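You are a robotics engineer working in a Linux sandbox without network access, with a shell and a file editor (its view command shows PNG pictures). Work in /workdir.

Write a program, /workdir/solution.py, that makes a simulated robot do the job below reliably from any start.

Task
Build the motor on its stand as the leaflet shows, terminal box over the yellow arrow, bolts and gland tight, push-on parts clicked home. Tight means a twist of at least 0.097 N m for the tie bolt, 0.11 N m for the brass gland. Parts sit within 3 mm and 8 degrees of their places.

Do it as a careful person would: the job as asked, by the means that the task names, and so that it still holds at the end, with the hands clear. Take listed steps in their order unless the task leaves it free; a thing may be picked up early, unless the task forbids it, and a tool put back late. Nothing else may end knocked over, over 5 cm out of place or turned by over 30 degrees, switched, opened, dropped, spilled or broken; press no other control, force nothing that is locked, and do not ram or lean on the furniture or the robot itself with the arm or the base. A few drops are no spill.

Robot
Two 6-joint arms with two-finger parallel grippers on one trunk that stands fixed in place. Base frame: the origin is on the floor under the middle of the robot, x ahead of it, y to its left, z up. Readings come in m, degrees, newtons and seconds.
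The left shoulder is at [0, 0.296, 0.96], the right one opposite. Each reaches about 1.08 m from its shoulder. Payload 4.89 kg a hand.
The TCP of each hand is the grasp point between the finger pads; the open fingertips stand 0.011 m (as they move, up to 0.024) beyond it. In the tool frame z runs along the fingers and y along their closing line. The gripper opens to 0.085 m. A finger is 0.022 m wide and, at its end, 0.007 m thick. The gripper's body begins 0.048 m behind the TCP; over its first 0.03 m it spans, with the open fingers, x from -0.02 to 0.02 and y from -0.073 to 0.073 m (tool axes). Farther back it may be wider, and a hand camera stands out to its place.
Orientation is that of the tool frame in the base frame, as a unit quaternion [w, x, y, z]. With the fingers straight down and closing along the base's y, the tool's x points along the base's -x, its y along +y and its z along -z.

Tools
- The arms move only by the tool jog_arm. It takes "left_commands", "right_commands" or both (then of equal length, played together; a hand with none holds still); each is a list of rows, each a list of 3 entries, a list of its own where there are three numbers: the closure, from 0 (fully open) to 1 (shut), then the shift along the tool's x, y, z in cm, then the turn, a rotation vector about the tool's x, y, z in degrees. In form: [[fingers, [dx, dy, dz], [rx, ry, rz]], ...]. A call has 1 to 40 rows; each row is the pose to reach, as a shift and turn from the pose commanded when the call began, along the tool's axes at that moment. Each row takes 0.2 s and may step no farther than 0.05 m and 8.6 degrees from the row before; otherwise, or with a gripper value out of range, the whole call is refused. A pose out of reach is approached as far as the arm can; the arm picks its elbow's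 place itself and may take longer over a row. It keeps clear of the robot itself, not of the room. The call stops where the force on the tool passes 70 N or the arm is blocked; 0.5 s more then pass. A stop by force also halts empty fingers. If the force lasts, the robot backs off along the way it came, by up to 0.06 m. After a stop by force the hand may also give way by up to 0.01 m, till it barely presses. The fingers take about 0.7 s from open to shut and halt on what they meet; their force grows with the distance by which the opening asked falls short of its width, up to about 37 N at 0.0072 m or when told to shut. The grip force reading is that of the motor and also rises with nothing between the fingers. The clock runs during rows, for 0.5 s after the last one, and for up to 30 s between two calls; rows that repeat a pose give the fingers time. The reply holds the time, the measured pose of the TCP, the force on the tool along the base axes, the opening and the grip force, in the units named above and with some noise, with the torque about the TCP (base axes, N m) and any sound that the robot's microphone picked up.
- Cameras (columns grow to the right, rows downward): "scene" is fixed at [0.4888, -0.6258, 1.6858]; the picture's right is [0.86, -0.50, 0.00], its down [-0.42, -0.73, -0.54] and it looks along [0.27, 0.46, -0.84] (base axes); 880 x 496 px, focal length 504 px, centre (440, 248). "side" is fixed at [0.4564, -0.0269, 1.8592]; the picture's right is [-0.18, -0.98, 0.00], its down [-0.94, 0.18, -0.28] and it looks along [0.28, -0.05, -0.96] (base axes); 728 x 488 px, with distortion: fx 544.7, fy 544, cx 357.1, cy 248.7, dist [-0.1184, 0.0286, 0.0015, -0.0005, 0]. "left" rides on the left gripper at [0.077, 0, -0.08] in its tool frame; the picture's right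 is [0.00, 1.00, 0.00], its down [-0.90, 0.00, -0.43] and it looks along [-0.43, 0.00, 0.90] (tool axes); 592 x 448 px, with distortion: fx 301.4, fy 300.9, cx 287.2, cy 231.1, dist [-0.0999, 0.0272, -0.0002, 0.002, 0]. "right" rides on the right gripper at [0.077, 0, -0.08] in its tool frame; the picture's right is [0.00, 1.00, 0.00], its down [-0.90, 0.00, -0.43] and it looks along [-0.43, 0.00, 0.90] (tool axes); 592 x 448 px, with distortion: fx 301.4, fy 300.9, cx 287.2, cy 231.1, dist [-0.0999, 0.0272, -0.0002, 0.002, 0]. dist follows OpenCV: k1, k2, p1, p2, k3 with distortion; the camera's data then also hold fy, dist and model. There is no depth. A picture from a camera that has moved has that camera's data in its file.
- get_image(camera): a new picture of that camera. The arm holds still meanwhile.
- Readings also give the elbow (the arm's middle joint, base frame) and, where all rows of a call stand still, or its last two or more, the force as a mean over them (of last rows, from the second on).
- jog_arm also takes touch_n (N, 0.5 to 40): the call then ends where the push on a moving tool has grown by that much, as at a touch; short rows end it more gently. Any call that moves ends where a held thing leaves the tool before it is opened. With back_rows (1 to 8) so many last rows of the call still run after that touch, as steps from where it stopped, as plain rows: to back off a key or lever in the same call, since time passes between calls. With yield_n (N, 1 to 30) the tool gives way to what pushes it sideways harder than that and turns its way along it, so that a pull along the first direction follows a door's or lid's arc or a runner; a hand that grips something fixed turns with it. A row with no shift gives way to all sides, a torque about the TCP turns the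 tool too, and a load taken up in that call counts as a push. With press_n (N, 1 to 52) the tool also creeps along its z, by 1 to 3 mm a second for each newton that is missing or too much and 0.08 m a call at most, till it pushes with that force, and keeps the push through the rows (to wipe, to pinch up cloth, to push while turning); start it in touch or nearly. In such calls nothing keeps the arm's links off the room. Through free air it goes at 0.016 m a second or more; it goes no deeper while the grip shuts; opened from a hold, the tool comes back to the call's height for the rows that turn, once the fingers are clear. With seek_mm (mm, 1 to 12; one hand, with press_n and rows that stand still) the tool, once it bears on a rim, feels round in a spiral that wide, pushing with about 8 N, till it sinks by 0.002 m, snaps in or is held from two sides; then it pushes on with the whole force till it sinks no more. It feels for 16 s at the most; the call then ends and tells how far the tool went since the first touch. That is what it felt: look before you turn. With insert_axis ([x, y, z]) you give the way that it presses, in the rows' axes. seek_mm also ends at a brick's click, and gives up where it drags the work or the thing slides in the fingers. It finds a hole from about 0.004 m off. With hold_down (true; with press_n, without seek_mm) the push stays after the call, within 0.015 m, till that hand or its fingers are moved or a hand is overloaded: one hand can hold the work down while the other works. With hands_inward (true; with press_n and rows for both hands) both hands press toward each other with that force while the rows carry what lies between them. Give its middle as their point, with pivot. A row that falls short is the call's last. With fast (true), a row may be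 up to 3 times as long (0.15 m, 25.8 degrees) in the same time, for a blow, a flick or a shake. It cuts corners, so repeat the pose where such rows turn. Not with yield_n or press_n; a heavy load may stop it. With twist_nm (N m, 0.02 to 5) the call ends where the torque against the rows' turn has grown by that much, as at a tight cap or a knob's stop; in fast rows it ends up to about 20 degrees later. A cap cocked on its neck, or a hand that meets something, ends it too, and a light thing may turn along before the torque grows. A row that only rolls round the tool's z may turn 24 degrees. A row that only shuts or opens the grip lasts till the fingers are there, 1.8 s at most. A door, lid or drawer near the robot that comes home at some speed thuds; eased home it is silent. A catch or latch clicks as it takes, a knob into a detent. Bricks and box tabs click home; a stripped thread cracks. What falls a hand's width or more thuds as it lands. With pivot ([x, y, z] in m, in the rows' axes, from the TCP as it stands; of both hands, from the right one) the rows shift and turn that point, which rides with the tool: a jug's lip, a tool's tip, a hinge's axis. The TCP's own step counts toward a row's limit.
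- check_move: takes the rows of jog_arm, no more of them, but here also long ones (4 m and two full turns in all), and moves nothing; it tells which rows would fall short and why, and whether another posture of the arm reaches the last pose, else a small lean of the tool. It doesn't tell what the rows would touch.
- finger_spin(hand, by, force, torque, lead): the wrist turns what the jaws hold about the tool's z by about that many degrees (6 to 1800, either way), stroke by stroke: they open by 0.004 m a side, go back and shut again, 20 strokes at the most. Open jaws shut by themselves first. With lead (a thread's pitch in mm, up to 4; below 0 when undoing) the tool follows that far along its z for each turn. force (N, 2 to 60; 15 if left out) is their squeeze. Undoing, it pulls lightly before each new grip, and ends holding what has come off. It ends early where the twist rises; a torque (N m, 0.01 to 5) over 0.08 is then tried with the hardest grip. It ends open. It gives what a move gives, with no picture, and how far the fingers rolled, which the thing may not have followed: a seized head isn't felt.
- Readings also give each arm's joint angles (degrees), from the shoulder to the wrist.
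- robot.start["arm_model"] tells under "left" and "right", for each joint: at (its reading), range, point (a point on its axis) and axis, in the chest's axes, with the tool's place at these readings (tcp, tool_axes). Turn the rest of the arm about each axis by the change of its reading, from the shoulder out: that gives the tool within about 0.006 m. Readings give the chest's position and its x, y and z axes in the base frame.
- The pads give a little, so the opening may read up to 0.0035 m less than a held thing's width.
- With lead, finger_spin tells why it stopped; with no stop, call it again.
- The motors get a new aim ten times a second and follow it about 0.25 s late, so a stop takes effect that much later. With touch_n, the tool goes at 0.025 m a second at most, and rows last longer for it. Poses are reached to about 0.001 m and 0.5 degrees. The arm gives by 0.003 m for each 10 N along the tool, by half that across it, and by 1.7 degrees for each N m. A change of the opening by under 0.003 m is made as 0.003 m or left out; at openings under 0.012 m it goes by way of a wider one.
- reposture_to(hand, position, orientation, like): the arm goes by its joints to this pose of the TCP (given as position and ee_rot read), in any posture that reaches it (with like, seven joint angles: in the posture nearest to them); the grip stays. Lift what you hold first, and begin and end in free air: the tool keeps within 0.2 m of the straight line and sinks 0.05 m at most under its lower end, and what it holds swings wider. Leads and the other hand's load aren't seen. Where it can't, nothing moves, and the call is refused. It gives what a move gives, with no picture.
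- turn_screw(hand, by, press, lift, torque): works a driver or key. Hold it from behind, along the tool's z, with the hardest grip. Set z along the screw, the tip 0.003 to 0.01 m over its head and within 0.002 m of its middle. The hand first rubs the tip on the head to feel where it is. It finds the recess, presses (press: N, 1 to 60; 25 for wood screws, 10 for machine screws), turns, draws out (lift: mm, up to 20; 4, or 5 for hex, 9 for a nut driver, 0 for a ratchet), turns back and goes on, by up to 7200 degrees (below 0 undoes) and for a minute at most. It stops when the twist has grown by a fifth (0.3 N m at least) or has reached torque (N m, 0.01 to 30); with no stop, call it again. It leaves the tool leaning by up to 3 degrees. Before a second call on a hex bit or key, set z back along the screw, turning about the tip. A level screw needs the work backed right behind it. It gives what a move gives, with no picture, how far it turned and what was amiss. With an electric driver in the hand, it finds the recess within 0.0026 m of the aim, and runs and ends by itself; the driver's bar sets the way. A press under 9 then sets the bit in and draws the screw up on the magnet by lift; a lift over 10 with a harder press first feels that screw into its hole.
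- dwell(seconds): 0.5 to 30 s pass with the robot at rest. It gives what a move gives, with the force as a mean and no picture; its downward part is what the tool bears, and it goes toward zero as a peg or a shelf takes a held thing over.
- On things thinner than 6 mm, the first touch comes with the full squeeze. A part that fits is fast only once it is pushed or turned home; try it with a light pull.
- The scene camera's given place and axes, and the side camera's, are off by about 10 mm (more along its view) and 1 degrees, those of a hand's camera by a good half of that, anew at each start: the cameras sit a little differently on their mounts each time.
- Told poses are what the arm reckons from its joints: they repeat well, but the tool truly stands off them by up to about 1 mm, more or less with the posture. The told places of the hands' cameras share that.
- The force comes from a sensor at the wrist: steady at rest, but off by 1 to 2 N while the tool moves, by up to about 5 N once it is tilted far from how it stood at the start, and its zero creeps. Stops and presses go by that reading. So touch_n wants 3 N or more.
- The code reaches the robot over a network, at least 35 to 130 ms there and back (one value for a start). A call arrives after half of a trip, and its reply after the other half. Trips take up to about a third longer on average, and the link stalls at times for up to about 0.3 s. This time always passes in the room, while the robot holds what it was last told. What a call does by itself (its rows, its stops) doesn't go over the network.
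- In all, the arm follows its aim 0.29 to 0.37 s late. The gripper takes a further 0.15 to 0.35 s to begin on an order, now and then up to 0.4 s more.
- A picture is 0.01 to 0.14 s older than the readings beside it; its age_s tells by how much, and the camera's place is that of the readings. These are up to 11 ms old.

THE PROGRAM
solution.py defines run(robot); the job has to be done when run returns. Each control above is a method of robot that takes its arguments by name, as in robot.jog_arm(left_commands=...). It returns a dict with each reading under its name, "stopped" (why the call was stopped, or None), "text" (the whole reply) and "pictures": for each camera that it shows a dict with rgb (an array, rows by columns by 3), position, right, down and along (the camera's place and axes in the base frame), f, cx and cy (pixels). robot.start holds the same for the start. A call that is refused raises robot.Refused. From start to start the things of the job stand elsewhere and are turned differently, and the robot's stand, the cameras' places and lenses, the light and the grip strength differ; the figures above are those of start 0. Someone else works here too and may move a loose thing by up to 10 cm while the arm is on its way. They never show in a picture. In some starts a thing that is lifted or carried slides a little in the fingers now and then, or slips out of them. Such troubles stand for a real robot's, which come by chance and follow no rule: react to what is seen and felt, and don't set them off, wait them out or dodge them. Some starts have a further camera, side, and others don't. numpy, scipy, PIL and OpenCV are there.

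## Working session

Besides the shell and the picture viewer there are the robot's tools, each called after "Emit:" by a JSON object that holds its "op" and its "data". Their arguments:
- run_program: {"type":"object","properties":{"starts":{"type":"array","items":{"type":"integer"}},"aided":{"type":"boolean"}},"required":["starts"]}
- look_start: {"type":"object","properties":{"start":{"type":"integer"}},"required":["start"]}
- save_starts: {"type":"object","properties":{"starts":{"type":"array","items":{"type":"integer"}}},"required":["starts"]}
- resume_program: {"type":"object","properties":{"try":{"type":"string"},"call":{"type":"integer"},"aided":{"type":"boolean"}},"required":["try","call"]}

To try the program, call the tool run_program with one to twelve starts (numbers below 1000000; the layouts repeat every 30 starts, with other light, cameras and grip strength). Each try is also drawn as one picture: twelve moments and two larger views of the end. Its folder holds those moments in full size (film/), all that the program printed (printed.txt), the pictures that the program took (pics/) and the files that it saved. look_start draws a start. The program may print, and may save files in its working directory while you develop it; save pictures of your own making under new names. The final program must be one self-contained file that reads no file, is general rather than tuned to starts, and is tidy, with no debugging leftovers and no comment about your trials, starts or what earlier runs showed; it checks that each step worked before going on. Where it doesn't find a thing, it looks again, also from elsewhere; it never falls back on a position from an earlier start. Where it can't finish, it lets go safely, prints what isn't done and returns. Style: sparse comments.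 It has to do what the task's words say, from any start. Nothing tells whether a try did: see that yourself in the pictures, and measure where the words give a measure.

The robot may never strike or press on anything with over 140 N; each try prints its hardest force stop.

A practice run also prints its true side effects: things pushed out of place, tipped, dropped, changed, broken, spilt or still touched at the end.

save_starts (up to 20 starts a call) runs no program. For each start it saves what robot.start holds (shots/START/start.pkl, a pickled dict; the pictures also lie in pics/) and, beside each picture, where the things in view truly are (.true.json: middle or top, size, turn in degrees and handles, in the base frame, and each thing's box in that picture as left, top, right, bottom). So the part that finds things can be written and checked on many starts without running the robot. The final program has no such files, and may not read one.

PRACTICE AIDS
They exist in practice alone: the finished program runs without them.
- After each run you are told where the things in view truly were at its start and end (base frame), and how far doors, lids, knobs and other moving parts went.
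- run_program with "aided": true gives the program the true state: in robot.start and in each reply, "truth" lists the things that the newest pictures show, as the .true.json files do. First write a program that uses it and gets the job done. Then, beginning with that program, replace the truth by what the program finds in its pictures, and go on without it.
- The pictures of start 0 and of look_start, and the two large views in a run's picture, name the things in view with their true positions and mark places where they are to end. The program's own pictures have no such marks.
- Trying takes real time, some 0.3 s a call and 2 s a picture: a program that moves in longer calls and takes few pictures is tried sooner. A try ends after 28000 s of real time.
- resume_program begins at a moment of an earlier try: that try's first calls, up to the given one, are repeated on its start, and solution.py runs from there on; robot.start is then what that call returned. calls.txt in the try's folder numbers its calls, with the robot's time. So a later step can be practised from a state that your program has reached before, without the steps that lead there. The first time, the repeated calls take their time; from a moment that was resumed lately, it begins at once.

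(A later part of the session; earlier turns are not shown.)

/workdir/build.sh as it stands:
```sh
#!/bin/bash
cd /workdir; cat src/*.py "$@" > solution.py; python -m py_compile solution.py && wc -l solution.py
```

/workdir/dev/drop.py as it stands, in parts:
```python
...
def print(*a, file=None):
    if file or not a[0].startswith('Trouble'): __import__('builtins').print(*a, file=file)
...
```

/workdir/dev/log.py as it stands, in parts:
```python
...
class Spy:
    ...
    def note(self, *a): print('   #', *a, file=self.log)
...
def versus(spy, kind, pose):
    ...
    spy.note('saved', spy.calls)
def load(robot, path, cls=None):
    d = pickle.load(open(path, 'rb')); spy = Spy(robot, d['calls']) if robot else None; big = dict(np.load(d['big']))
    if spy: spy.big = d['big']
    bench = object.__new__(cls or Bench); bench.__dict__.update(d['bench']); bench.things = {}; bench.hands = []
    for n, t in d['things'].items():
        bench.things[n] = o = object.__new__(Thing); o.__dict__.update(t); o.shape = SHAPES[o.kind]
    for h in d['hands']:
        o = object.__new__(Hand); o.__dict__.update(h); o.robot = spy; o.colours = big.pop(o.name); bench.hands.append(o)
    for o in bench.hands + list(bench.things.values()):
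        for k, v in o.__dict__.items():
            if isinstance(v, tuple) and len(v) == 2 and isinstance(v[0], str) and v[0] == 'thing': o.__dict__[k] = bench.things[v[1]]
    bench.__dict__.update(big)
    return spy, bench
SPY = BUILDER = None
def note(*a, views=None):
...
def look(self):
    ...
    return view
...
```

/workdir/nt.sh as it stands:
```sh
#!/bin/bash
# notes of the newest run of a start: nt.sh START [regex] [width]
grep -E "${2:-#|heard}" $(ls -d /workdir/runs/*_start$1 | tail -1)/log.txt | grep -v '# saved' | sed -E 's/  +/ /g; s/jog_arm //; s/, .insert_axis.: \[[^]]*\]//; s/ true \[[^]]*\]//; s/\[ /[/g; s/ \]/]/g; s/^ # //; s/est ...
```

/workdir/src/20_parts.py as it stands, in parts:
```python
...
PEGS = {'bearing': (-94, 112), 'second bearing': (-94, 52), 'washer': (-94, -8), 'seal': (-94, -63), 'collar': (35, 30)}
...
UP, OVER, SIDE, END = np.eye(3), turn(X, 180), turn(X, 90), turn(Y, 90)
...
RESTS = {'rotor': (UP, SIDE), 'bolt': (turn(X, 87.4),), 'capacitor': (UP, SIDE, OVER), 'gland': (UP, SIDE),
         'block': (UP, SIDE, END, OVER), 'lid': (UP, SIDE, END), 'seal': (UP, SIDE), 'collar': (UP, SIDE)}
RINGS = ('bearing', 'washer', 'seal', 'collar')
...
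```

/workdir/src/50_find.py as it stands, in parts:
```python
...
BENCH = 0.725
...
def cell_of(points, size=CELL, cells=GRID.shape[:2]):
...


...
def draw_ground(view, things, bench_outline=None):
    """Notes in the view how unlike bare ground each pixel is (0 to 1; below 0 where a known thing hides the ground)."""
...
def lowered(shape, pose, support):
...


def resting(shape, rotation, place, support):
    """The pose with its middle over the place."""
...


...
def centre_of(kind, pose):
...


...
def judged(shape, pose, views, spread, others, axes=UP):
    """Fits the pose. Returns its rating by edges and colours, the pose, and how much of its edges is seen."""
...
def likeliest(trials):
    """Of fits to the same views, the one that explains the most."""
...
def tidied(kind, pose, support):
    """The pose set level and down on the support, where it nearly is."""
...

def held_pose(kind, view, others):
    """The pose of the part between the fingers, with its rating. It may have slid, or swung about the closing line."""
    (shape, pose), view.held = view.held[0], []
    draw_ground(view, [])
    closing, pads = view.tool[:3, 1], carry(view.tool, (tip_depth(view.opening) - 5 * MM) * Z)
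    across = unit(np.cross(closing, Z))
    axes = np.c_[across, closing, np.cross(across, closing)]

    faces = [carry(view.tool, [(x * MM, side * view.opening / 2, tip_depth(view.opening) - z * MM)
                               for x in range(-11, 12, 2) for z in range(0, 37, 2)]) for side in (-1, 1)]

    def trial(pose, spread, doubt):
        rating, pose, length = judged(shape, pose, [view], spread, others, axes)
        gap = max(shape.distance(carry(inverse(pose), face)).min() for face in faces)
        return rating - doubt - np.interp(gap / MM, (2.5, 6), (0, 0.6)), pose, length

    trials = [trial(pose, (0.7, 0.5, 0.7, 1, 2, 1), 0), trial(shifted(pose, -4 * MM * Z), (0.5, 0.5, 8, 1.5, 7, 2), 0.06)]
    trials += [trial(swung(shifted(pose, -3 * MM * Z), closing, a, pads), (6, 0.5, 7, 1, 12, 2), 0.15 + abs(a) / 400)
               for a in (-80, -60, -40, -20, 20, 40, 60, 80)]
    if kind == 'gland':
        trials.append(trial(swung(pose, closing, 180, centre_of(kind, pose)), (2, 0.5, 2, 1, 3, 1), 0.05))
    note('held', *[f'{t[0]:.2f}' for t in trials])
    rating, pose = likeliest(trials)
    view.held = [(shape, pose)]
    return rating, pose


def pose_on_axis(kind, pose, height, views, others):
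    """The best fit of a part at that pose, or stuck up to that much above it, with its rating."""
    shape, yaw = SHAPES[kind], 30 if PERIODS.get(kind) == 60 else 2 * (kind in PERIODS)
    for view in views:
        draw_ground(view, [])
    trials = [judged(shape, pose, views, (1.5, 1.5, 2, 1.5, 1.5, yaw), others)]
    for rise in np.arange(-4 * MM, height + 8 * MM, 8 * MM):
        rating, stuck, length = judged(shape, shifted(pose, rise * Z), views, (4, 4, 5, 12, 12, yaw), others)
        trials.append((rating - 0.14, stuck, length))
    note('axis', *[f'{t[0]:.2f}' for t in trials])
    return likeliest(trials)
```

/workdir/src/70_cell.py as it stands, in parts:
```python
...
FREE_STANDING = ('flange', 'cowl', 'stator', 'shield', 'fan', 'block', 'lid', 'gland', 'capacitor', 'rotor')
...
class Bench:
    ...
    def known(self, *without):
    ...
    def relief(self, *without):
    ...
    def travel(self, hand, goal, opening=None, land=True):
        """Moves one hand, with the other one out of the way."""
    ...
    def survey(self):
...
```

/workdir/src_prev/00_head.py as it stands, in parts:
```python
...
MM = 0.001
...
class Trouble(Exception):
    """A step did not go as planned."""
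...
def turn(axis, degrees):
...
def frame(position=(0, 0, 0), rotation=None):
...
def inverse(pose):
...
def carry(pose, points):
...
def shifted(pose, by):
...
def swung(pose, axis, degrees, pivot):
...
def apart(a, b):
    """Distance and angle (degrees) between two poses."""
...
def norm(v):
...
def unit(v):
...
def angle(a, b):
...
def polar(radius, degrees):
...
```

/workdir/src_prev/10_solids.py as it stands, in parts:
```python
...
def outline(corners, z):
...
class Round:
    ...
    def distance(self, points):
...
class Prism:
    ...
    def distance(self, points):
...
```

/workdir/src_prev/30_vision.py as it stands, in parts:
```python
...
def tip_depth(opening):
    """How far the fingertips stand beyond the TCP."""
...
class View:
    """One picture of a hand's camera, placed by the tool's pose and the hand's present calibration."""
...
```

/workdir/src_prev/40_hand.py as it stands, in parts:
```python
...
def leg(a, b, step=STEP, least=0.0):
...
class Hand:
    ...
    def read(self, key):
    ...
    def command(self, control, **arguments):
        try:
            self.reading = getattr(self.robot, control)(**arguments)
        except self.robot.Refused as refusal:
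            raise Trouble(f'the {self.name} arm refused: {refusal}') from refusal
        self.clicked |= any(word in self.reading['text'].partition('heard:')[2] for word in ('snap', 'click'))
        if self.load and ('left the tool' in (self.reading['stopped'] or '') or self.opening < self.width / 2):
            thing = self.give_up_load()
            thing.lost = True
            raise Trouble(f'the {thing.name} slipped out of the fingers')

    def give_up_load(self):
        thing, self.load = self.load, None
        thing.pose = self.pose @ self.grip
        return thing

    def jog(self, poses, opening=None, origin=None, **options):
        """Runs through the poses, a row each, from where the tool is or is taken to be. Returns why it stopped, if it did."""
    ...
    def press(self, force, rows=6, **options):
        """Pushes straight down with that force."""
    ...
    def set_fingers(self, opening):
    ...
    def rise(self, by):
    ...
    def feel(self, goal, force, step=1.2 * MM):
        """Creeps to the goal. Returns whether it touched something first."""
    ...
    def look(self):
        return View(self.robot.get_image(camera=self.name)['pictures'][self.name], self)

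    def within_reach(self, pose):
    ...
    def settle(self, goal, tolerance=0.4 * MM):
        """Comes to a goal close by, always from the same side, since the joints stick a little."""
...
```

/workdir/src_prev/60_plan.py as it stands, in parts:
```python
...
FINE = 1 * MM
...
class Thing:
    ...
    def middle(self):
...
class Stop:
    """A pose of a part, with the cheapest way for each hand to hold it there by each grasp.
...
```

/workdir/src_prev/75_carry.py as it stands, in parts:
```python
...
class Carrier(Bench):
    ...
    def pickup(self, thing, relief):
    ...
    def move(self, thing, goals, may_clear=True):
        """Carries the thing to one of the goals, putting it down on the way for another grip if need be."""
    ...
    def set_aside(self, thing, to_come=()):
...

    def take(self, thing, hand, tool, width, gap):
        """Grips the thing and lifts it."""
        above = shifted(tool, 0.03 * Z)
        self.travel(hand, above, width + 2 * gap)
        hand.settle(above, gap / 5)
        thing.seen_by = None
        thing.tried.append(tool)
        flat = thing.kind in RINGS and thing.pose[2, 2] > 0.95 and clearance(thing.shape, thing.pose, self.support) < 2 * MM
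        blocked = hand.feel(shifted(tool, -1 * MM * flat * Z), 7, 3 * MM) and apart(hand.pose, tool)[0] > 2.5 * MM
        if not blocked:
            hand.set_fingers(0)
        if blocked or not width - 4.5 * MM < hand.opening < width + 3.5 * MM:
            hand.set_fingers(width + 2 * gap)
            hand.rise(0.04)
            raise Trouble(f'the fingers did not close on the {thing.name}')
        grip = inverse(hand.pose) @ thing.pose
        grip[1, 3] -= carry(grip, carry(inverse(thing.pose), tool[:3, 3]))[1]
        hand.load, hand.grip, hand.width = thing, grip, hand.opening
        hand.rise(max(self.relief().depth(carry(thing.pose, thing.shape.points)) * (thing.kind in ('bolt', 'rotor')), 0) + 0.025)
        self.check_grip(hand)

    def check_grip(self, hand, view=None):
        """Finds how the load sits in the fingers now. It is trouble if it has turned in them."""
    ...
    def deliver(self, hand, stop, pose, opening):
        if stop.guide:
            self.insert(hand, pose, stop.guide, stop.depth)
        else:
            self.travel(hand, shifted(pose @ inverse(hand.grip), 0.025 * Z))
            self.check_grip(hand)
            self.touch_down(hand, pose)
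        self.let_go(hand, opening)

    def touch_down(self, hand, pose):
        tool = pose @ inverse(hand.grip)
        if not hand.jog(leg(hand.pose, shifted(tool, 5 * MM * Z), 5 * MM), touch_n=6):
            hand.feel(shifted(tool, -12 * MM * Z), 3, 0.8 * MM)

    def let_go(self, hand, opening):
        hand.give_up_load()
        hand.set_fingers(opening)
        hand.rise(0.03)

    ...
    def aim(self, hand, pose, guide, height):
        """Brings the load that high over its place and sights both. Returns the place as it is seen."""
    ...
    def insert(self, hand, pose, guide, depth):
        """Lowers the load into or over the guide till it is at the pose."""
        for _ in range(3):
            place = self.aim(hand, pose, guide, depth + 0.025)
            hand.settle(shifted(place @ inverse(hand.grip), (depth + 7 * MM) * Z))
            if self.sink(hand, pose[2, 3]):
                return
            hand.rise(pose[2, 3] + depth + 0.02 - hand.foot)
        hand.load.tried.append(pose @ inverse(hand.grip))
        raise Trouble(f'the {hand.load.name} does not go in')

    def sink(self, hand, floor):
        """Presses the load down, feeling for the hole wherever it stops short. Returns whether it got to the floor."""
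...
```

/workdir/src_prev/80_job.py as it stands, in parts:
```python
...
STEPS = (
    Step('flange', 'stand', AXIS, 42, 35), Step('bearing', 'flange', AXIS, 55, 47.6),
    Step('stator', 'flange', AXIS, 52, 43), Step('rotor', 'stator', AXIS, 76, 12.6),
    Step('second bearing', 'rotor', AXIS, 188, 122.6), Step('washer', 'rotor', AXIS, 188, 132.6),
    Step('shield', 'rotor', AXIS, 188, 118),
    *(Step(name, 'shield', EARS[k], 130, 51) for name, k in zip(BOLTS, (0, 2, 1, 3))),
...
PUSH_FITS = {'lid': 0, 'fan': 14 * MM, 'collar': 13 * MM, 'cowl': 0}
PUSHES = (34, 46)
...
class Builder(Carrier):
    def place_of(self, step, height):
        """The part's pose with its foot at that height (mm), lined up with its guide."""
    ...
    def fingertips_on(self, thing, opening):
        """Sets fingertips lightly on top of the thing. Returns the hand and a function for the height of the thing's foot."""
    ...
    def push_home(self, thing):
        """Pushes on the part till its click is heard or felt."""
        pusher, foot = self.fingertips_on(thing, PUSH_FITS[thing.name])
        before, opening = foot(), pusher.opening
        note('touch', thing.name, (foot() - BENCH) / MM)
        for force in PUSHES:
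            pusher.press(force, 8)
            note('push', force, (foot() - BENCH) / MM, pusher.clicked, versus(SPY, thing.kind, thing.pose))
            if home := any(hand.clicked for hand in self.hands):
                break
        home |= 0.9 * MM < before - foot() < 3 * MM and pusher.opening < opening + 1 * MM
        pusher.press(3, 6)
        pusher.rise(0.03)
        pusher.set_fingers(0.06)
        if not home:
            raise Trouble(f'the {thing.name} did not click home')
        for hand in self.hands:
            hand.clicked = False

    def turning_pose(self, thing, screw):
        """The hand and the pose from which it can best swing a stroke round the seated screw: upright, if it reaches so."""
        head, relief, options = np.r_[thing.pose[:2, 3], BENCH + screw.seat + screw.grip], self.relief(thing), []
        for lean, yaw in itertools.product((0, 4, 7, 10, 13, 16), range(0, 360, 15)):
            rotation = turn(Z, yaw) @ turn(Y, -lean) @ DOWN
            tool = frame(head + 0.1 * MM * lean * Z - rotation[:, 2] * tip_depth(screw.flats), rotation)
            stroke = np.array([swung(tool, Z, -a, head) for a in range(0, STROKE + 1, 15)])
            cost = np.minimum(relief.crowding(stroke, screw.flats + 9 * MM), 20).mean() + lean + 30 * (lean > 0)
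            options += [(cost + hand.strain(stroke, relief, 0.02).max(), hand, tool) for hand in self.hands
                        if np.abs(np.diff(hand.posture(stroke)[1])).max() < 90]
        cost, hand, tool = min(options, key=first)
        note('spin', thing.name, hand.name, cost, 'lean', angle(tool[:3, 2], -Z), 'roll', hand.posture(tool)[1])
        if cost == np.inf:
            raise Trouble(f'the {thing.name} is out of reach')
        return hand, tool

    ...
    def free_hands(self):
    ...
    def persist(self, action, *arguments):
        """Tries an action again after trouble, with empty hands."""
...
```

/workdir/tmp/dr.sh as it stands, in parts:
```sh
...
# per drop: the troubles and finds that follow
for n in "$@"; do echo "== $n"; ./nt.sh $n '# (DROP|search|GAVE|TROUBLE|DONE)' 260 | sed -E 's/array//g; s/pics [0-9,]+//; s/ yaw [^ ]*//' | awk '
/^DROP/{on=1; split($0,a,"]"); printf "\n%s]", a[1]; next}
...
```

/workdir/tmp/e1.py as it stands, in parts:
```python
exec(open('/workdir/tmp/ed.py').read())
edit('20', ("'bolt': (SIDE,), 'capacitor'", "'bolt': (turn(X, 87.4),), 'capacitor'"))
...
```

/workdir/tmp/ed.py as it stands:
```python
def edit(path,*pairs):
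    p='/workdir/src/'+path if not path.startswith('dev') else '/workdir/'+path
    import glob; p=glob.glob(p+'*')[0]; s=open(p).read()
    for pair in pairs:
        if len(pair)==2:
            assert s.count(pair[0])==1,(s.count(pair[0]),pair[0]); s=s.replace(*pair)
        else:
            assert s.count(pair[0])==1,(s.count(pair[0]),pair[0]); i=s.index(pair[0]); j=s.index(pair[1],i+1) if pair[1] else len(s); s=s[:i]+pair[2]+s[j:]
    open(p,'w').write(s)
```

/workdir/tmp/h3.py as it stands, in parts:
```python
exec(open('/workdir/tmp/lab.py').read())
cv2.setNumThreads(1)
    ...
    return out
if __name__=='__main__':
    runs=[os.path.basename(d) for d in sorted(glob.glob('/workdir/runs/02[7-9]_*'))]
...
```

```bash
cd /workdir; cat > tmp/e2.py <<'EOF'
exec(open('/workdir/tmp/ed.py').read())
edit('50',
 ("def held_pose(", "def pose_on_axis(", '''def held_pose(kind, view, others):
    """The pose of the part between the fingers, with its rating. It may have slid, or swung about the closing line."""
    (shape, known), view.held = view.held[0], []
    draw_ground(view, [])
    closing, tip = view.tool[:3, 1], tip_depth(view.opening)
    across = unit(np.cross(closing, Z))
    axes = np.c_[across, closing, np.cross(across, closing)]
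    pads = [carry(view.tool, [(x * MM, side * view.opening / 2, tip - z * MM) for x in range(-11, 12, 2) for z in range(0, 37, 2)])
            for side in (-1, 1)]

    def trial(guess, spread, doubt):
        rating, pose, length = judged(shape, guess, [view], spread, others, axes)
        gap = max(shape.distance(carry(inverse(pose), pad)).min() for pad in pads)
        fell_back = apart(pose, known)[1] < 10 < apart(guess, known)[1]
        return rating - doubt - 0.15 * fell_back - np.interp(gap / MM, (2.5, 6), (0, 0.6)), pose, length

    slid, pivot = shifted(known, -4 * MM * Z), carry(view.tool, (tip - 5 * MM) * Z)
    trials = [trial(known, (0.7, 0.5, 0.7, 1, 2, 1), 0), trial(slid, (0.4, 0.4, 8, 0.7, 1, 0.7), 0.05),
              trial(slid, (0.5, 0.5, 8, 1.5, 7, 2), 0.14), trial(known, (4, 0.5, 2, 3, 3, 8), 0.25)]
    trials += [trial(swung(slid, closing, a, pivot), (6, 0.5, 7, 1, 12, 2), 0.15 + abs(a) / 400)
               for a in (-80, -60, -40, -20, 20, 40, 60, 80)]
    if kind == 'gland':
        trials.append(trial(swung(known, closing, 180, centre_of(kind, known)), (2, 0.5, 2, 1, 3, 1), 0.05))
    note('held', *[f'{t[0]:.2f}' for t in trials])
    rating, pose = likeliest(trials)
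    view.held = [(shape, pose)]
    return rating, pose


'''))
edit('40',
 ("""        self.clicked |= any(word in self.reading['text'].partition('heard:')[2] for word in ('snap', 'click'))
""", """        self.listen(self.reading)
"""),
 ("""    def give_up_load(self):
""", """    def listen(self, reply):
        self.clicked |= any(word in reply['text'].partition('heard:')[2] for word in ('snap', 'click'))

    def give_up_load(self):
"""),
 ("""        return View(self.robot.get_image(camera=self.name)['pictures'][self.name], self)
""", """        reply = self.robot.get_image(camera=self.name)
        self.listen(reply)
        return View(reply['pictures'][self.name], self)
"""))
edit('75',
 ("""        flat = thing.kind in RINGS""", "        grip = inverse(hand.pose)", """        tip = carry(tool, tip_depth(width) * Z)
        low = tip[2] - self.support[cell_of(tip)] < 3.2 * MM and angle(tool[:3, 2], -Z) < 17
        blocked = hand.feel(shifted(tool, -1 * MM * low * Z), 7, 3 * MM) and apart(hand.pose, tool)[0] > 2.5 * MM
        if not blocked:
            hand.set_fingers(squeeze)
        excess = 1.2 * MM if thing.kind in ('block', 'lid') else 3.5 * MM
        if blocked or not width - 4.5 * MM < hand.opening < width + excess:
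            hand.set_fingers(width + 2 * gap)
            hand.rise(0.04)
            raise Trouble(f'the fingers did not close on the {thing.name}')
        for each in self.hands:
            each.clicked = False
"""),
 ("def take(self, thing, hand, tool, width, gap):", "def take(self, thing, hand, tool, width, gap, squeeze=0):"),
 ("""            self.insert(hand, pose, stop.guide, stop.depth)
""", "    def let_go(", """            self.insert(hand, pose, stop.guide, stop.depth)
            self.let_go(hand, opening)
        else:
            self.travel(hand, shifted(pose @ inverse(hand.grip), 0.025 * Z))
            self.check_grip(hand)
            self.put_down(hand, pose, opening)

    def put_down(self, hand, pose, opening):
        thing, tool = hand.load, pose @ inverse(hand.grip)
        if not hand.jog(leg(hand.pose, shifted(tool, 5 * MM * Z), 5 * MM), touch_n=6):
            hand.feel(shifted(tool, -12 * MM * Z), 3, 0.8 * MM)
        self.let_go(hand, opening)
        thing.pose = lowered(thing.shape, tidied(thing.kind, thing.pose, self.support), self.support)

"""),
 ("""        self.touch_down(hand, pose)
        self.let_go(hand, hand.width + 12 * MM)
""", """        self.put_down(hand, pose, hand.width + 12 * MM)
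"""))
edit('80',
 ('''        """Pushes on the part till its click is heard or felt."""
''', "    def turning_pose(", '''        """Pushes on the part till its click is heard. If none comes, the part is taken off again."""
        pusher, foot = self.fingertips_on(thing, PUSH_FITS[thing.name])
        note('touch', thing.name, (foot() - BENCH) / MM)
        for force in PUSHES:
            pusher.press(force, 8)
            note('push', force, (foot() - BENCH) / MM, pusher.clicked, versus(SPY, thing.kind, thing.pose))
            if home := any(hand.clicked for hand in self.hands):
                break
        pusher.press(3, 6)
        pusher.rise(0.03)
        pusher.set_fingers(0.06)
        if not home:
            thing.loose = True
            self.set_aside(thing)
            raise Trouble(f'the {thing.name} did not click home')

'''))
EOF
python tmp/e2.py; cat > dev/seal.py <<'EOF'

def real_run(robot):
    b = Builder(robot)
    b.survey()
    seal, tray = b.things['seal'], b.things['tray']
    b.set_aside(seal)
    take = Carrier.take
    for asked in (0, 20.5 * MM, 19 * MM, 17 * MM):
        try:
            note('ASKED', asked / MM)
            def mine(self, thing, hand, tool, width, gap):
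                take(self, thing, hand, tool, width if asked else 17 * MM, gap if asked else 10 * MM, asked)
                hand.look()
            Carrier.take = mine
            b.move(seal, lambda relief: [Stop('seal', tray.pose @ frame(np.r_[PEGS['seal'], 22] * MM), relief, b.hands, guide=tray, depth=5 * MM)])
        except Trouble as e:
            note('TROUBLE', str(e)); b.free_hands()
        Carrier.take = take
        try: b.set_aside(seal)
        except Trouble as e:
            note('TROUBLE', str(e)); b.free_hands()
EOF
./build.sh dev/log.py dev/seal.py
```

```text
2049 solution.py
```

Emit:
{"op": "run_program", "data": {"starts": [180], "aided": true}}

```text
start 180: the program ran to its end; ended at 488 s after 226 calls; force stops 0; side effects: none; picture: runs/030_start180/film.png
truly, at the start (base frame, m): motor flange middle [0.966, 0.023, 0.735], turned 176.0 degrees; stator frame middle [0.918, 0.201, 0.765], turned 170.0 degrees; rear shield middle [0.751, 0.278, 0.738], turned 91.0 degrees; small rotor middle [0.706, -0.012, 0.813], turned -164.0 degrees; sealed bearing middle [0.663, -0.154, 0.752], turned -86.0 degrees; sealed bearing middle [0.667, -0.213, 0.752], turned -86.0 degrees; preload washer middle [0.671, -0.273, 0.749], turned -86.0 degrees; shaft seal middle [0.674, -0.328, 0.751], turned -86.0 degrees; motor capacitor middle [0.87, -0.503, 0.753], turned 171.0 degrees; terminal block middle [0.927, -0.397, 0.736], turned 101.0 degrees; tie bolt middle [0.853, -0.221, 0.784], turned -86.0 degrees; tie bolt middle [0.856, -0.269, 0.784], turned -86.0 degrees; tie bolt middle [0.859, -0.317, 0.784], turned -86.0 degrees; tie bolt middle [0.862, -0.365, 0.784], turned -86.0 degrees; brass gland middle [0.756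, -0.091, 0.735], turned -121.0 degrees; terminal box lid middle [0.977, -0.155, 0.736], turned -5.0 degrees
truly, at the end (base frame, m): motor flange middle [0.966, 0.023, 0.735], turned 176.0 degrees; stator frame middle [0.918, 0.201, 0.765], turned 170.0 degrees; rear shield middle [0.751, 0.278, 0.738], turned 91.0 degrees; small rotor middle [0.706, -0.012, 0.813], turned -164.0 degrees; sealed bearing middle [0.663, -0.154, 0.752], turned -86.0 degrees; sealed bearing middle [0.667, -0.213, 0.752], turned -86.0 degrees; preload washer middle [0.671, -0.273, 0.749], turned -86.0 degrees; shaft seal middle [0.645, -0.072, 0.729], turned 4.0 degrees; motor capacitor middle [0.87, -0.503, 0.753], turned 171.0 degrees; terminal block middle [0.927, -0.397, 0.736], turned 101.0 degrees; tie bolt middle [0.853, -0.221, 0.784], turned -86.0 degrees; tie bolt middle [0.856, -0.269, 0.784], turned -86.0 degrees; tie bolt middle [0.859, -0.317, 0.784], turned -86.0 degrees; tie bolt middle [0.862, -0.365, 0.784], turned -86.0 degrees; brass gland middle [0.756, -0.091, 0.735], turned -121.0 degrees; terminal box lid middle [0.977, -0.155, 0.736], turned -5.0 degrees
```

```bash
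cd /workdir; awk '/ASKED/{on=1} on' runs/030_start180/log.txt | grep -E "#|g [1-9]" | grep -v -E '# (held|tidied|plan|guide)' | sed -E 's/  +/ /g; s/jog_arm //; s/, .insert_axis.: \[[^]]*\]//' | awk '/#/{print; last=""; next} {match($0,/ o [0-9.]+ g [0-9]+/); s=substr($0,RSTART,RLENGTH); split(s,a," "); v=sprintf("%.0f",a[2]); if (v!=last || /press|touch/) print; last=v}' | cut -c1-170
```

```text
 # ASKED 0.0
 # confirm seal 1.38 pics 17,18 est-true [ 0.4 -0.7 0.4] tilt 0.4/0 yaw -15.3/-92.0 true [ 793. -465. 729.] [0. 8.]
54 128s r 1 p [ 794.1 -466.1 750.5] F [0. 0.1 0.4] o 14.0 g 44 
 # grip seal 0.5 turned 0.36 [ 0.1 -0.1 0.1] pics 19 est-true [ 0.3 -0.9 -0.1] tilt 0.3/0 yaw -15.3/-93.0 true [ 793. -465. 754.] [25. 33.]
59 134s r 7 p [ 743.7 -343.3 812.4] F [-0.4 -0.9 0.1] o 14.0 g 44 
 # grip seal 0.41 turned 0.23 [ 0. -0.1 -0. ] pics 22 est-true [ 0.7 -1.3 0.1] tilt 0.2/1 yaw -11.2/-89.0 true [ 674. -329. 781.] [52. 61.]
63 139s r 9 p [ 674.7 -330.8 783.9] F [-0.5 0. 0.7] o 14.0 g 44 
66 146s r 10 {'touch_n': 6} p [ 675. -330.8 776.1] F [-0.9 -0.4 1.3] o 14.0 g 44 row 8 (right hand): touch 
 # felt 3.52
67 148s r 7 {'press_n': 7} p [ 675.1 -330.8 776.1] F [-2.2 -0.9 5.6] o 14.0 g 44 
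 # pressed 3.52
 # grip seal 0.49 turned 0.33 [ 0. -0.1 -0. ] pics 23 est-true [ 0.8 -1. -0.5] tilt 0.5/0 yaw -11.2/-88.0 true [ 674. -330. 755.] [26. 34.]
69 165s r 5 {'press_n': 14, 'seek_mm': 3} p [ 672.4 -331.3 776. ] F [ 0.6 -6.5 10.4] o 14.0 g 44 the right tool went since the first touch: [-0.0028, -0.0005, 0.0]
 # sought 3.37
70 167s r 7 {'press_n': 7} p [ 671.6 -329.9 776. ] F [ 1.2 -1.6 8.1] o 14.0 g 44 
 # pressed 3.37
 # grip seal 0.55 turned 0.05 [-0.1 -0.1 -0.1] pics 24 est-true [ 0.5 -1.1 -0.7] tilt 0.4/1 yaw -11.9/-89.0 true [ 671. -329. 755.] [26. 34.]
72 184s r 5 {'press_n': 14, 'seek_mm': 4} p [ 671.4 -329.5 775.9] F [-4.2 1.3 9.6] o 14.0 g 44 the right tool went since the first touch: [-0.0002, 0.0004, 0.0]
 # sought 3.21
73 186s r 7 {'press_n': 7} p [ 671.5 -329.5 775.9] F [-1.5 0.3 6.8] o 14.0 g 44 
 # pressed 3.21
 # grip seal 0.48 turned 11.17 [ 6.1 -1.5 -6.9] pics 25 est-true [ 5.7 -3.1 -7.7] tilt 11.2/1 yaw -12.2/-89.0 true [ 671. -328. 755.] [26. 34.]
 # confirm seal 0 pics 26,27 NONE
 # confirm washer 1.2 pics 28,29,30 est-true [ 0.6 -0.7 -1.8] tilt 8.5/0 yaw -176.2/-86.0 true [ 671. -273. 749.] [22. 26.]
 # search seal 1.35 pics 28,29,30 est-true [ 1.1 -0.5 -0.5] tilt 5.5/0 yaw -0.0/-140.0 true [ 619. -340. 729.] [0. 8.]
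 # confirm seal 1.4 pics 31,32 est-true [ 0.9 -0.2 -0.2] tilt 1.0/0 yaw -0.1/-140.0 true [ 619. -340. 729.] [0. 8.]
98 239s r 1 p [ 619.8 -340.4 751. ] F [ 0.2 -0.6 0.9] o 14.0 g 44 
 # TROUBLE the fingers did not close on the seal
 # ASKED 20.5
 # confirm seal 1.39 pics 33,34 est-true [ 0.7 -0.3 0.1] tilt 0.3/0 yaw -0.1/-141.0 true [ 619. -340. 729.] [0. 8.]
110 260s r 1 p [ 619.7 -340.4 751.2] F [-0.9 -0.3 1.7] o 20.5 g 3 
 # grip seal 1.03 turned 0.26 [-0. 0.2 -0.2] pics 35 est-true [0.8 0.2 0.1] tilt 0.2/0 yaw 30.0/-141.0 true [ 619. -340. 753.] [24. 32.]
115 266s r 9 p [ 742.8 -344.7 813.3] F [ 0.3 -0.2 0. ] o 20.5 g 2 
 # grip seal 1.03 turned 1.14 [ 0.1 -0.5 -0.2] pics 38 est-true [ 1.3 -0.8 -0.1] tilt 1.4/0 yaw -11.3/178.0 true [ 673. -330. 781.] [52. 60.]
119 270s r 9 p [ 673.8 -330.6 785.6] F [-0.4 -0.6 0.9] o 20.5 g 2 
123 281s r 10 {'touch_n': 6} p [ 673.7 -330.7 774.3] F [-0.1 -0.7 0.7] o 20.8 g 3 row 10 (right hand): the held thing left the tool; the commanded pose is now the measure
 # TROUBLE the seal slipped out of the fingers
124 282s r 4 p [ 673.4 -330.7 786.2] F [-0.5 0.8 0.4] o 20.8 g 3 
 # confirm washer 1.18 pics 39,40,41 est-true [ 0.6 -0.8 -1. ] tilt 7.4/0 yaw -176.3/-86.0 true [ 671. -273. 749.] [22. 26.]
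 # search seal 1.36 pics 39,40,41 est-true [ 1.3 -0.2 -0.4] tilt 7.1/180 yaw -0.2/155.0 true [ 669. -356. 739.] [10. 18.]
 # confirm seal 1.38 pics 42,43 est-true [ 1. -0.4 0.2] tilt 0.2/180 yaw -0.0/155.0 true [ 669. -356. 739.] [10. 18.]
140 322s r 1 p [ 670. -356.2 760.9] F [0. 0.8 2.3] o 14.0 g 44 
 # TROUBLE the fingers did not close on the seal
 # ASKED 19.0
 # confirm seal 1.36 pics 44,45 est-true [ 1. -0.4 -1. ] tilt 1.7/180 yaw 45.0/155.0 true [ 669. -356. 739.] [10. 18.]
153 346s r 1 p [ 669.8 -355.7 760.7] F [0.3 0.2 1.7] o 19.7 g 4 
 # grip seal 0.86 turned 0.29 [ 0. 0.1 -0.3] pics 46 est-true [ 0.7 -0.3 0. ] tilt 0.3/180 yaw -74.9/155.0 true [ 669. -356. 763.] [34. 42.]
158 352s r 13 p [ 742.7 -345.1 813. ] F [0.1 0.4 0.3] o 19.7 g 4 
 # grip seal 0.83 turned 6.93 [ 5.5 -0.7 -6.8] pics 49 est-true [ 5.4 -1.4 -7. ] tilt 6.9/180 yaw -11.3/-141.0 true [ 674. -329. 781.] [52. 60.]
162 357s r 9 p [ 672.5 -330.5 792.8] F [0.3 0.6 0.3] o 19.7 g 5 
166 368s r 10 {'touch_n': 6} p [ 672.8 -330.7 779.4] F [-0.2 -0.4 0.4] o 19.7 g 4 
 # felt -0.85
 # confirm seal 0 pics 50,51 NONE
 # confirm washer 1.19 pics 52,53,54 est-true [ 0.5 -0.7 -1.2] tilt 4.4/0 yaw -176.4/-86.0 true [ 671. -273. 749.] [22. 26.]
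 # search seal 1.3 pics 52,53,54 est-true [ 1.5 -0.5 -0.3] tilt 11.8/0 yaw -0.2/3.0 true [ 647. -338. 739.] [10. 18.]
 # confirm seal 1.31 pics 55,56 est-true [ 1.5 -0.4 -0.9] tilt 3.2/0 yaw 0.0/3.0 true [ 647. -338. 739.] [10. 18.]
191 422s r 1 p [ 648.9 -338.4 760.8] F [ 0.3 -0.3 0.8] o 14.0 g 44 
 # TROUBLE the fingers did not close on the seal
 # ASKED 17.0
 # confirm seal 1.34 pics 57,58 est-true [ 0.7 -0.6 -0.4] tilt 1.8/0 yaw 0.1/4.0 true [ 647. -338. 739.] [10. 18.]
203 443s r 1 p [ 647.2 -338.3 760.5] F [ 0.6 -0.2 1. ] o 18.9 g 7 
 # grip seal 0.73 turned 40.52 [ 4.7 2.7 -1.9] pics 59 est-true [ 3.2 0.7 -2.5] tilt 40.5/0 yaw 30.2/4.0 true [ 647. -338. 764.] [35. 43.]
 # TROUBLE the seal sits badly in the fingers
207 448s r 4 p [ 647.3 -338.7 791.6] F [ 0.2 0. -0.2] o 18.9 g 6 
209 453s r 9 {'touch_n': 6} p [645.9 -73.9 764.8] F [-0.3 0.4 0.3] o 18.9 g 7 
210 458s r 25 {'touch_n': 3} p [645.4 -72.6 750.3] F [0.4 0. 0.9] o 18.9 g 6 row 22 (right hand): touch 
 # confirm seal 1.29 pics 60,61 est-true [1.6 0.4 0. ] tilt 18.3/0 yaw 31.8/4.0 true [645. -72. 729.] [0. 8.]
222 482s r 1 p [641.3 -77. 753.4] F [0.4 0.6 1.9] o 14.0 g 44 
 # TROUBLE the fingers did not close on the seal
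 # cpu 75 real 348 rss 288
```

```bash
cd /workdir; cat > tmp/e3.py <<'EOF'
exec(open('/workdir/tmp/ed.py').read())
edit('75',
 ("def take(self, thing, hand, tool, width, gap, squeeze=0):", "def take(self, thing, hand, tool, width, gap):"),
 ("""            hand.set_fingers(squeeze)
""", """            hand.set_fingers(0)
            if thing.kind == 'seal' and width / 2 < hand.opening < width - 3 * MM:
                # With no pin in it the rubber squashes, so it is held lightly.
                hand.set_fingers(width + 2 * gap)
                hand.set_fingers(width - 1 * MM)
"""),
 ('''        """Lowers the load into or over the guide till it is at the pose."""
''', "            hand.rise(pose[2, 3] + depth", '''        """Lowers the load into or over the guide till it is at the pose. A lightly held one is only brought to the mouth."""
        firm = hand.closure == 1
        for _ in range(3):
            place = self.aim(hand, pose, guide, depth + 0.025)
            hand.settle(shifted(place @ inverse(hand.grip), (depth + (7 if firm else 0.5) * MM) * Z))
            if not firm or self.sink(hand, pose[2, 3]):
                return
'''))
EOF
python tmp/e3.py; cat > dev/seal.py <<'EOF'

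def real_run(robot):
    b = Builder(robot)
    b.survey()
    for step in STEPS[:7]:
        if b.things['stator'].loose: b.persist(b.clear_stand)
        b.persist(b.install, step)
    note('DONE', 7)
    seal = b.things['seal']
    for k in range(4):
        note('ASKED', k)
        seal.loose = True
        b.persist(b.set_aside, seal)
        b.persist(b.install, STEPS[15])
EOF
./build.sh dev/log.py dev/seal.py
```

```text
2047 solution.py
```

Emit:
{"op": "run_program", "data": {"starts": [100,104], "aided": true}}

```text
start 100: the program ran to its end; ended at 1304 s after 671 calls; force stops 0; side effects: none; picture: runs/031_start100/film.png
truly, at the start (base frame, m): motor flange middle [0.669, 0.178, 0.735], turned -97.0 degrees; stator frame middle [0.954, 0.302, 0.765], turned -25.0 degrees; rear shield middle [0.744, 0.397, 0.738], turned -25.0 degrees; small rotor middle [0.749, -0.081, 0.757], turned 132.0 degrees; sealed bearing middle [0.685, 0.04, 0.752], turned -90.0 degrees; sealed bearing middle [0.685, -0.02, 0.752], turned -90.0 degrees; preload washer middle [0.685, -0.08, 0.749], turned -90.0 degrees; shaft seal middle [0.685, -0.135, 0.751], turned -90.0 degrees; motor capacitor middle [0.626, -0.174, 0.753], turned -50.0 degrees; terminal block middle [0.749, 0.036, 0.752], turned 93.0 degrees; tie bolt middle [0.87, -0.04, 0.784], turned -90.0 degrees; tie bolt middle [0.87, -0.088, 0.784], turned -90.0 degrees; tie bolt middle [0.87, -0.136, 0.784], turned -90.0 degrees; tie bolt middle [0.87, -0.184, 0.784], turned -90.0 degrees; brass gland middle [0.673, -0.281, 0.735], turned 118.0 degrees; terminal box lid middle [0.974, 0.07, 0.736], turned -74.0 degrees
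truly, at the end (base frame, m): motor flange middle [0.82, 0.2, 0.77], turned -90.0 degrees; stator frame middle [0.797, 0.219, 0.808], turned -89.0 degrees; rear shield middle [0.82, 0.2, 0.856], turned 1.0 degrees; small rotor middle [0.82, 0.2, 0.825], turned 101.0 degrees; sealed bearing middle [0.82, 0.2, 0.778], turned -74.0 degrees; sealed bearing middle [0.82, 0.2, 0.853], turned -60.0 degrees; preload washer middle [0.82, 0.2, 0.86], turned -56.0 degrees; shaft seal middle [0.82, 0.2, 0.873], turned -135.0 degrees; motor capacitor middle [0.626, -0.174, 0.753], turned -50.0 degrees; terminal block middle [0.751, 0.035, 0.752], turned 92.0 degrees; tie bolt middle [0.872, -0.042, 0.784], turned -90.0 degrees; tie bolt middle [0.871, -0.09, 0.784], turned -90.0 degrees; tie bolt middle [0.871, -0.138, 0.784], turned -90.0 degrees; tie bolt middle [0.87, -0.186, 0.784], turned -90.0 degrees; brass gland middle [0.673, -0.281, 0.735], turned 118.0 degrees; terminal box lid middle [0.788, 0.501, 0.736], turned -60.0 degrees
Trouble: the seal is not in its place.
Trouble: the seal is not in its place.
Trouble: the seal is not in its place.

start 104: the program ran to its end; ended at 1212 s after 601 calls; force stops 0; side effects: none; picture: runs/031_start104/film.png
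truly, at the start (base frame, m): motor flange middle [0.788, 0.313, 0.735], turned -92.0 degrees; stator frame middle [0.993, 0.344, 0.765], turned 174.0 degrees; rear shield middle [0.759, 0.497, 0.738], turned 151.0 degrees; small rotor middle [0.769, -0.031, 0.757], turned -167.0 degrees; sealed bearing middle [0.706, -0.012, 0.752], turned -85.0 degrees; sealed bearing middle [0.711, -0.072, 0.752], turned -85.0 degrees; preload washer middle [0.716, -0.132, 0.749], turned -85.0 degrees; shaft seal middle [0.72, -0.187, 0.751], turned -85.0 degrees; motor capacitor middle [1.008, 0.001, 0.753], turned -31.0 degrees; terminal block middle [1.054, 0.069, 0.742], turned 146.0 degrees; tie bolt middle [0.897, -0.076, 0.784], turned -85.0 degrees; tie bolt middle [0.901, -0.124, 0.784], turned -85.0 degrees; tie bolt middle [0.905, -0.172, 0.784], turned -85.0 degrees; tie bolt middle [0.909, -0.22, 0.784], turned -85.0 degrees; brass gland middle [0.81, -0.184, 0.745], turned -116.0 degrees; terminal box lid middle [0.719, 0.103, 0.736], turned -69.0 degrees
truly, at the end (base frame, m): motor flange middle [0.87, 0.15, 0.77], turned -90.0 degrees; stator frame middle [0.848, 0.169, 0.808], turned -90.0 degrees; rear shield middle [0.87, 0.15, 0.856], turned 90.0 degrees; small rotor middle [0.87, 0.15, 0.825], turned -161.0 degrees; sealed bearing middle [0.87, 0.15, 0.778], turned -98.0 degrees; sealed bearing middle [0.87, 0.15, 0.853], turned -73.0 degrees; preload washer middle [0.87, 0.15, 0.86], turned -69.0 degrees; shaft seal middle [0.87, 0.15, 0.873], turned 166.0 degrees; motor capacitor middle [1.008, 0.001, 0.753], turned -31.0 degrees; terminal block middle [0.859, 0.412, 0.742], turned 179.0 degrees; tie bolt middle [0.897, -0.076, 0.784], turned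 -85.0 degrees; tie bolt middle [0.901, -0.124, 0.784], turned -85.0 degrees; tie bolt middle [0.905, -0.172, 0.784], turned -85.0 degrees; tie bolt middle [0.909, -0.22, 0.784], turned -85.0 degrees; brass gland middle [0.81, -0.184, 0.745], turned -116.0 degrees; terminal box lid middle [0.719, 0.103, 0.736], turned -69.0 degrees
Trouble: the bearing slipped out of the fingers.
Trouble: the seal is not in its place.
Trouble: the seal is not in its place.
```

```bash
cd /workdir; for n in 100 104; do ./nt.sh $n '# (ASKED|search|grip|seated|TROUBLE|felt|sought).*' 150 | awk '/ASKED/{on=1} on' | sed -E 's/pics [0-9,]+ //; s/ yaw [^ ]*//' | grep -E 'ASKED|seated|TROUBLE|search|sought' | cut -c1-110; echo; done
```

```text
ASKED 0
seated seal 1.17 [-1.6 1.2 39.9] e [0.2 0.2 -0.1] tilt 17.9/22 [179. 197.]
seated seal 1.11 [-1.7 1.2 40.] e [0.1 0.2 -0.] tilt 19.9/22 [179. 197.]
TROUBLE the seal is not in its place 
seated seal 1.18 [-1.5 1.1 39.6] e [0.3 0.2 -0.4] tilt 20.0/22 [179. 197.]
seated seal 1.06 [-1.8 1.1 40.2] e [0.1 0.2 0.2] tilt 21.1/22 [179. 197.]
seated seal 1.16 [-1. -0.1 0.1] e [-0.2 -0. 0.1] tilt 0.2/0 [144. 152.]
ASKED 1
seated seal 1.02 [-2.8 0.6 40.9] e [0.1 0.7 0.9] tilt 3.3/25 [178. 198.]
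seated seal 1.16 [-2.4 0.3 40.1] e [0.5 0.4 0.1] tilt 24.3/25 [178. 198.]
TROUBLE the seal is not in its place 
seated seal 1.21 [-2.2 0.5 39.5] e [0.7 0.6 -0.5] tilt 23.8/25 [178. 198.]
seated seal 1.14 [-2.4 0.4 39.9] e [0.5 0.5 -0.1] tilt 24.1/25 [178. 198.]
seated seal 1.16 [-0.8 -0.2 0.1] e [0.1 -0.1 0.1] tilt 0.2/0 [144. 152.]
ASKED 2
seated seal 0.78 [0.3 0.4 43.3] e [0.1 0.5 3.3] tilt 2.9/23 [179. 197.]
seated seal 1.06 [0.3 0.4 40.] e [0.2 0.4 0.] tilt 22.1/23 [179. 197.]
TROUBLE the seal is not in its place 
seated seal 0.63 [0.4 0.2 39.] e [0.3 0.2 -1.] tilt 10.0/23 [179. 197.]
seated seal 0.7 [0.4 0.2 38.9] e [0.3 0.3 -1.1] tilt 9.5/23 [179. 197.]
search seal 0 NONE
search seal 1.12 e [0.1 0.4 0.3] tilt 22.3/23 [179. 197.]
seated seal 1.08 [-0.5 0.3 -0.1] e [0.4 0.4 -0.1] tilt 0.7/0 [144. 152.]
ASKED 3
seated seal 1.1 [-0.8 0.3 0.1] e [0. 0.4 0.1] tilt 0.2/0 [144. 152.]

ASKED 0
seated seal 1.14 [-0.6 -0.8 39.2] e [-0. -0.4 -0.9] tilt 20.1/20 [179. 196.]
seated seal 1.15 [-0.9 -0.8 39.5] e [-0.3 -0.3 -0.5] tilt 20.9/20 [179. 196.]
TROUBLE the seal is not in its place 
seated seal 1.17 [-0.6 -0.6 39.2] e [-0. -0.2 -0.8] tilt 20.1/20 [179. 196.]
seated seal 1.14 [-0.9 -0.7 39.6] e [-0.3 -0.3 -0.4] tilt 20.6/20 [179. 196.]
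seated seal 1.02 [-0.5 0.1 -0.7] e [0.1 -0.4 -0.7] tilt 0.5/0 [144. 152.]
ASKED 1
seated seal 1.16 [-0.3 -0. 38.6] e [0.3 0.4 -0.4] tilt 13.8/14 [179. 195.]
seated seal 1.14 [-0.5 -0. 38.8] e [0.1 0.5 -0.2] tilt 14.8/14 [179. 195.]
TROUBLE the seal is not in its place 
seated seal 1.15 [0.1 -0.1 38.1] e [0.7 0.3 -0.9] tilt 14.3/14 [179. 195.]
seated seal 1.13 [-0.5 -0.1 38.8] e [0.1 0.3 -0.2] tilt 15.0/14 [179. 195.]
seated seal 1.09 [-0.4 0.6 -0.5] e [0.2 0.1 -0.5] tilt 0.3/0 [144. 152.]
ASKED 2
seated seal 1.02 [-0.6 -0.1 -0.1] e [0. 0.4 -0.1] tilt 0.3/0 [144. 152.]
ASKED 3
seated seal 1.13 [-0.6 0.4 -0.5] e [0. -0.1 -0.5] tilt 0.1/0 [144. 152.]
```

```bash
cd /workdir; tmp/dr.sh 159 164 166 168 170 171 172 173 | grep -E 'bolt|==' | cut -c1-330; cat tmp/p4.py
```

```text
== 159
DROP second bolt from [787.4 134.5 879.8] ~
DROP third bolt from [875.5 -227. 800.7] ~ {third bolt 0.83  e[0.1 -0. -1.7] tilt 87.7/88 [-7. 1} !third bolt sits badly in fingers  {third bolt 0.91  e[0.3 -0.5 -0.9] tilt 88.3/88 [-7. }
DROP fourth bolt from [878.2 -274.2 800.2] ~ {fourth bolt 0.81  e[-0.9 0.1 1.2] tilt 88.6/88 [3. 2}
== 164
== 166
== 168
DROP first bolt from [870.1 -40.5 735.] ~ {first bolt 0.9  e[0.6 0.5 0.5] tilt 0.6/0 [10. 109.]}
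DROP second bolt from [845.1 200.4 926.7] ~ {second bolt 0.65  e[-45. -87.4 -86.6] tilt 79.5/0 [5}..{second bolt 0.73  e[14.5 26.4 -8.6] tilt 89.5/0 [10.} !second bolt is not to be found  {second bolt 0.68  e[-80. -88.9 -90.9] tilt 90.4/0 [5}..{second bolt 0.55  e[14.2 71.7 -10.9] tilt 87.2/0 [10} !second bolt is not to be found
DROP fourth bolt from [870.4 -184. 799.8] ~ {fourth bolt 0.84  e[-0.9 1. 0.9] tilt 87.8/88 [3. 27} {fourth bolt 0.8  e[-1.2 0.2 2.1] tilt 89.4/88 [3. 27} !no way to move fourth bolt  {fourth bolt 0.79  e[-0.9 0.2 0.9] tilt 88.2/88 [3. 2} !no way to move fourth bolt  GAVEUP
== 170
== 171
DROP first bolt from [852.3 -260.3 799.9] ~ {first bolt 0.89  e[0.2 -0.6 1.1] tilt 88.9/88 [-7. 1} !fingers did not close on first bol !fingers did not close on first bol {first bolt 0.96  e[-0.3 -0.9 1.2] tilt 88.6/88 [-7. } !no way to move first bolt  GAVEUP
== 172
== 173
DROP fourth bolt from [785.2 64.8 879.7] ~
exec(open('/workdir/tmp/f2.py').read().split("if __name__")[0])
exec('class Dry'+open('/workdir/tmp/p3.py').read().split('class Dry')[1].split('def dry(n)')[0])
def one(f):
    _,n,i=f[:-3].split('/')[-1].split('_'); run=sorted(glob.glob(f'/workdir/runs/*_start{n}'))[-1].split('/')[-1]
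    r=records(run)[int(i)]; b,t=fake(r); b.__class__=Dry; t.pose=pickle.load(open(f,'rb')); t.lost=False; b.line=f"{n} {i} {t.name} {(t.middle/MM).round()} {angle(t.pose[:3,2],Z):.0f}:"
    b.tighten=b.push_home=lambda *a:None; t0=time.time()
    try: b.install([s for s in STEPS if s.name==t.name][0])
    except Trouble as e: b.line+=f' !!{e}'
    return b.line+f' {time.time()-t0:.0f}s'
import multiprocessing as mp
files=[f'/workdir/tmp/f2_{a}.pk' for a in sys.argv[1:]]
with mp.Pool(2) as P:
    for s in P.imap(one,files): print(s,flush=True)
```

```bash
cd /workdir; cat > tmp/mc.py <<'EOF'
exec(open('/workdir/tmp/lab.py').read())
exec('def load('+open('/workdir/dev/log.py').read().split('def load(')[1].split('SPY = BUILDER')[0])
cv2.setNumThreads(1)
import multiprocessing as mp
RUNS=['027_start120','027_start122','027_start125','027_start126','027_start139','027_start144','027_start149']
def state(run,done):
    fs=sorted(glob.glob(f'/workdir/runs/{run}/state*.pkl'),key=lambda f:int(f.split('state')[-1][:-4]))
    d=pickle.load(open(fs[done-1],'rb')); d['big']=f'/workdir/runs/{run}/big.npz'; pickle.dump(d,open(f'/workdir/tmp/st{os.getpid()}.pkl','wb'))
    b=load(None,f'/workdir/tmp/st{os.getpid()}.pkl',Builder)[1]
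    for t in b.things.values(): t.tried=[]; t.seen_by=None
    return b
def sample(b,t,step,rng):
    rel=b.relief(t); goal=b.place_of(step,0)[:2,3]; src=t.middle[:2]
    def free(p):
        P=carry(p,t.shape.points); return (rel.bare[cell_of(P,FINE,rel.bare.shape)]<P[:,2]+0.3*MM).all() and b.outline[cell_of(P)].all()
    rests=[r for r in RESTS.get(t.kind,(UP,)) if not(t.kind=='rotor' and r is UP)]
    while 1:
        c=src+(goal-src)*rng.random()**2+rng.normal(size=2)*0.06
        rest=rests[1] if t.kind in('capacitor','gland') else rests[0] if t.kind in RINGS else rests[rng.integers(len(rests))]
        R=turn(Z,rng.random()*360)@rest
        p=resting(t.shape,R,c,b.support)
        if not free(p) or np.ptp(b.support[cell_of(carry(p,t.shape.points))])>0: continue
        if rng.random()<0.5:
            d=np.r_[polar(MM,rng.random()*360),0]
            for k in range(80):
                if not free(shifted(p,d)): break
                p=shifted(p,d)
            if np.ptp(b.support[cell_of(carry(p,t.shape.points))])>0 and k==79: continue
        return p
def one(a):
    run,name,count=a; i=[s.name for s in STEPS].index(name); b=state(run,max(i,1)); t=b.things[name]; rng=np.random.default_rng(int(run[-3:])); home=t.pose; out=[]
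    rel=b.relief(t)
    for k in range(count):
        t.pose=home; t.pose=sample(b,t,STEPS[i],rng)
        c=b.pickup(t,rel).costs.min(); c2=np.inf
        if c==np.inf:
            for o in b.known(t):
                if o.loose and norm(o.middle[:2]-t.middle[:2])<0.13 and o.name in FREE_STANDING: c2=min(c2,b.pickup(t,b.relief(t,o)).costs.min())
        out.append((run,name,t.pose,c,c2))
    return out
if __name__=='__main__':
    for name in sys.argv[2:]:
        with mp.Pool(2) as P: R=sum(P.map(one,[(r,name,int(sys.argv[1])) for r in RUNS],1),[])
        pickle.dump(R,open(f'/workdir/tmp/mc_{name.split()[-1]}.pk','wb'))
        c=np.array([r[3] for r in R]); c2=np.array([r[4] for r in R])
        print(name,len(R),'inf',(c==np.inf).sum(),'still inf',((c==np.inf)&(c2==np.inf)).sum(),'>30',((c>30)&(c<np.inf)).sum(),flush=True)
EOF
time python tmp/mc.py 12 'second bolt' 'second bearing' rotor washer capacitor gland block lid seal collar fan
```

```text
second bolt 84 inf 15 still inf 11 >30 5
second bearing 84 inf 2 still inf 1 >30 0
rotor 84 inf 10 still inf 10 >30 1
washer 84 inf 10 still inf 9 >30 1
capacitor 84 inf 18 still inf 17 >30 0
gland 84 inf 0 still inf 0 >30 0
block 84 inf 1 still inf 1 >30 0
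lid 84 inf 4 still inf 4 >30 0
seal 84 inf 16 still inf 16 >30 0
collar 84 inf 29 still inf 29 >30 0
fan 84 inf 3 still inf 3 >30 0
real	2m47.768s
user	5m2.677s
sys	0m18.382s
```

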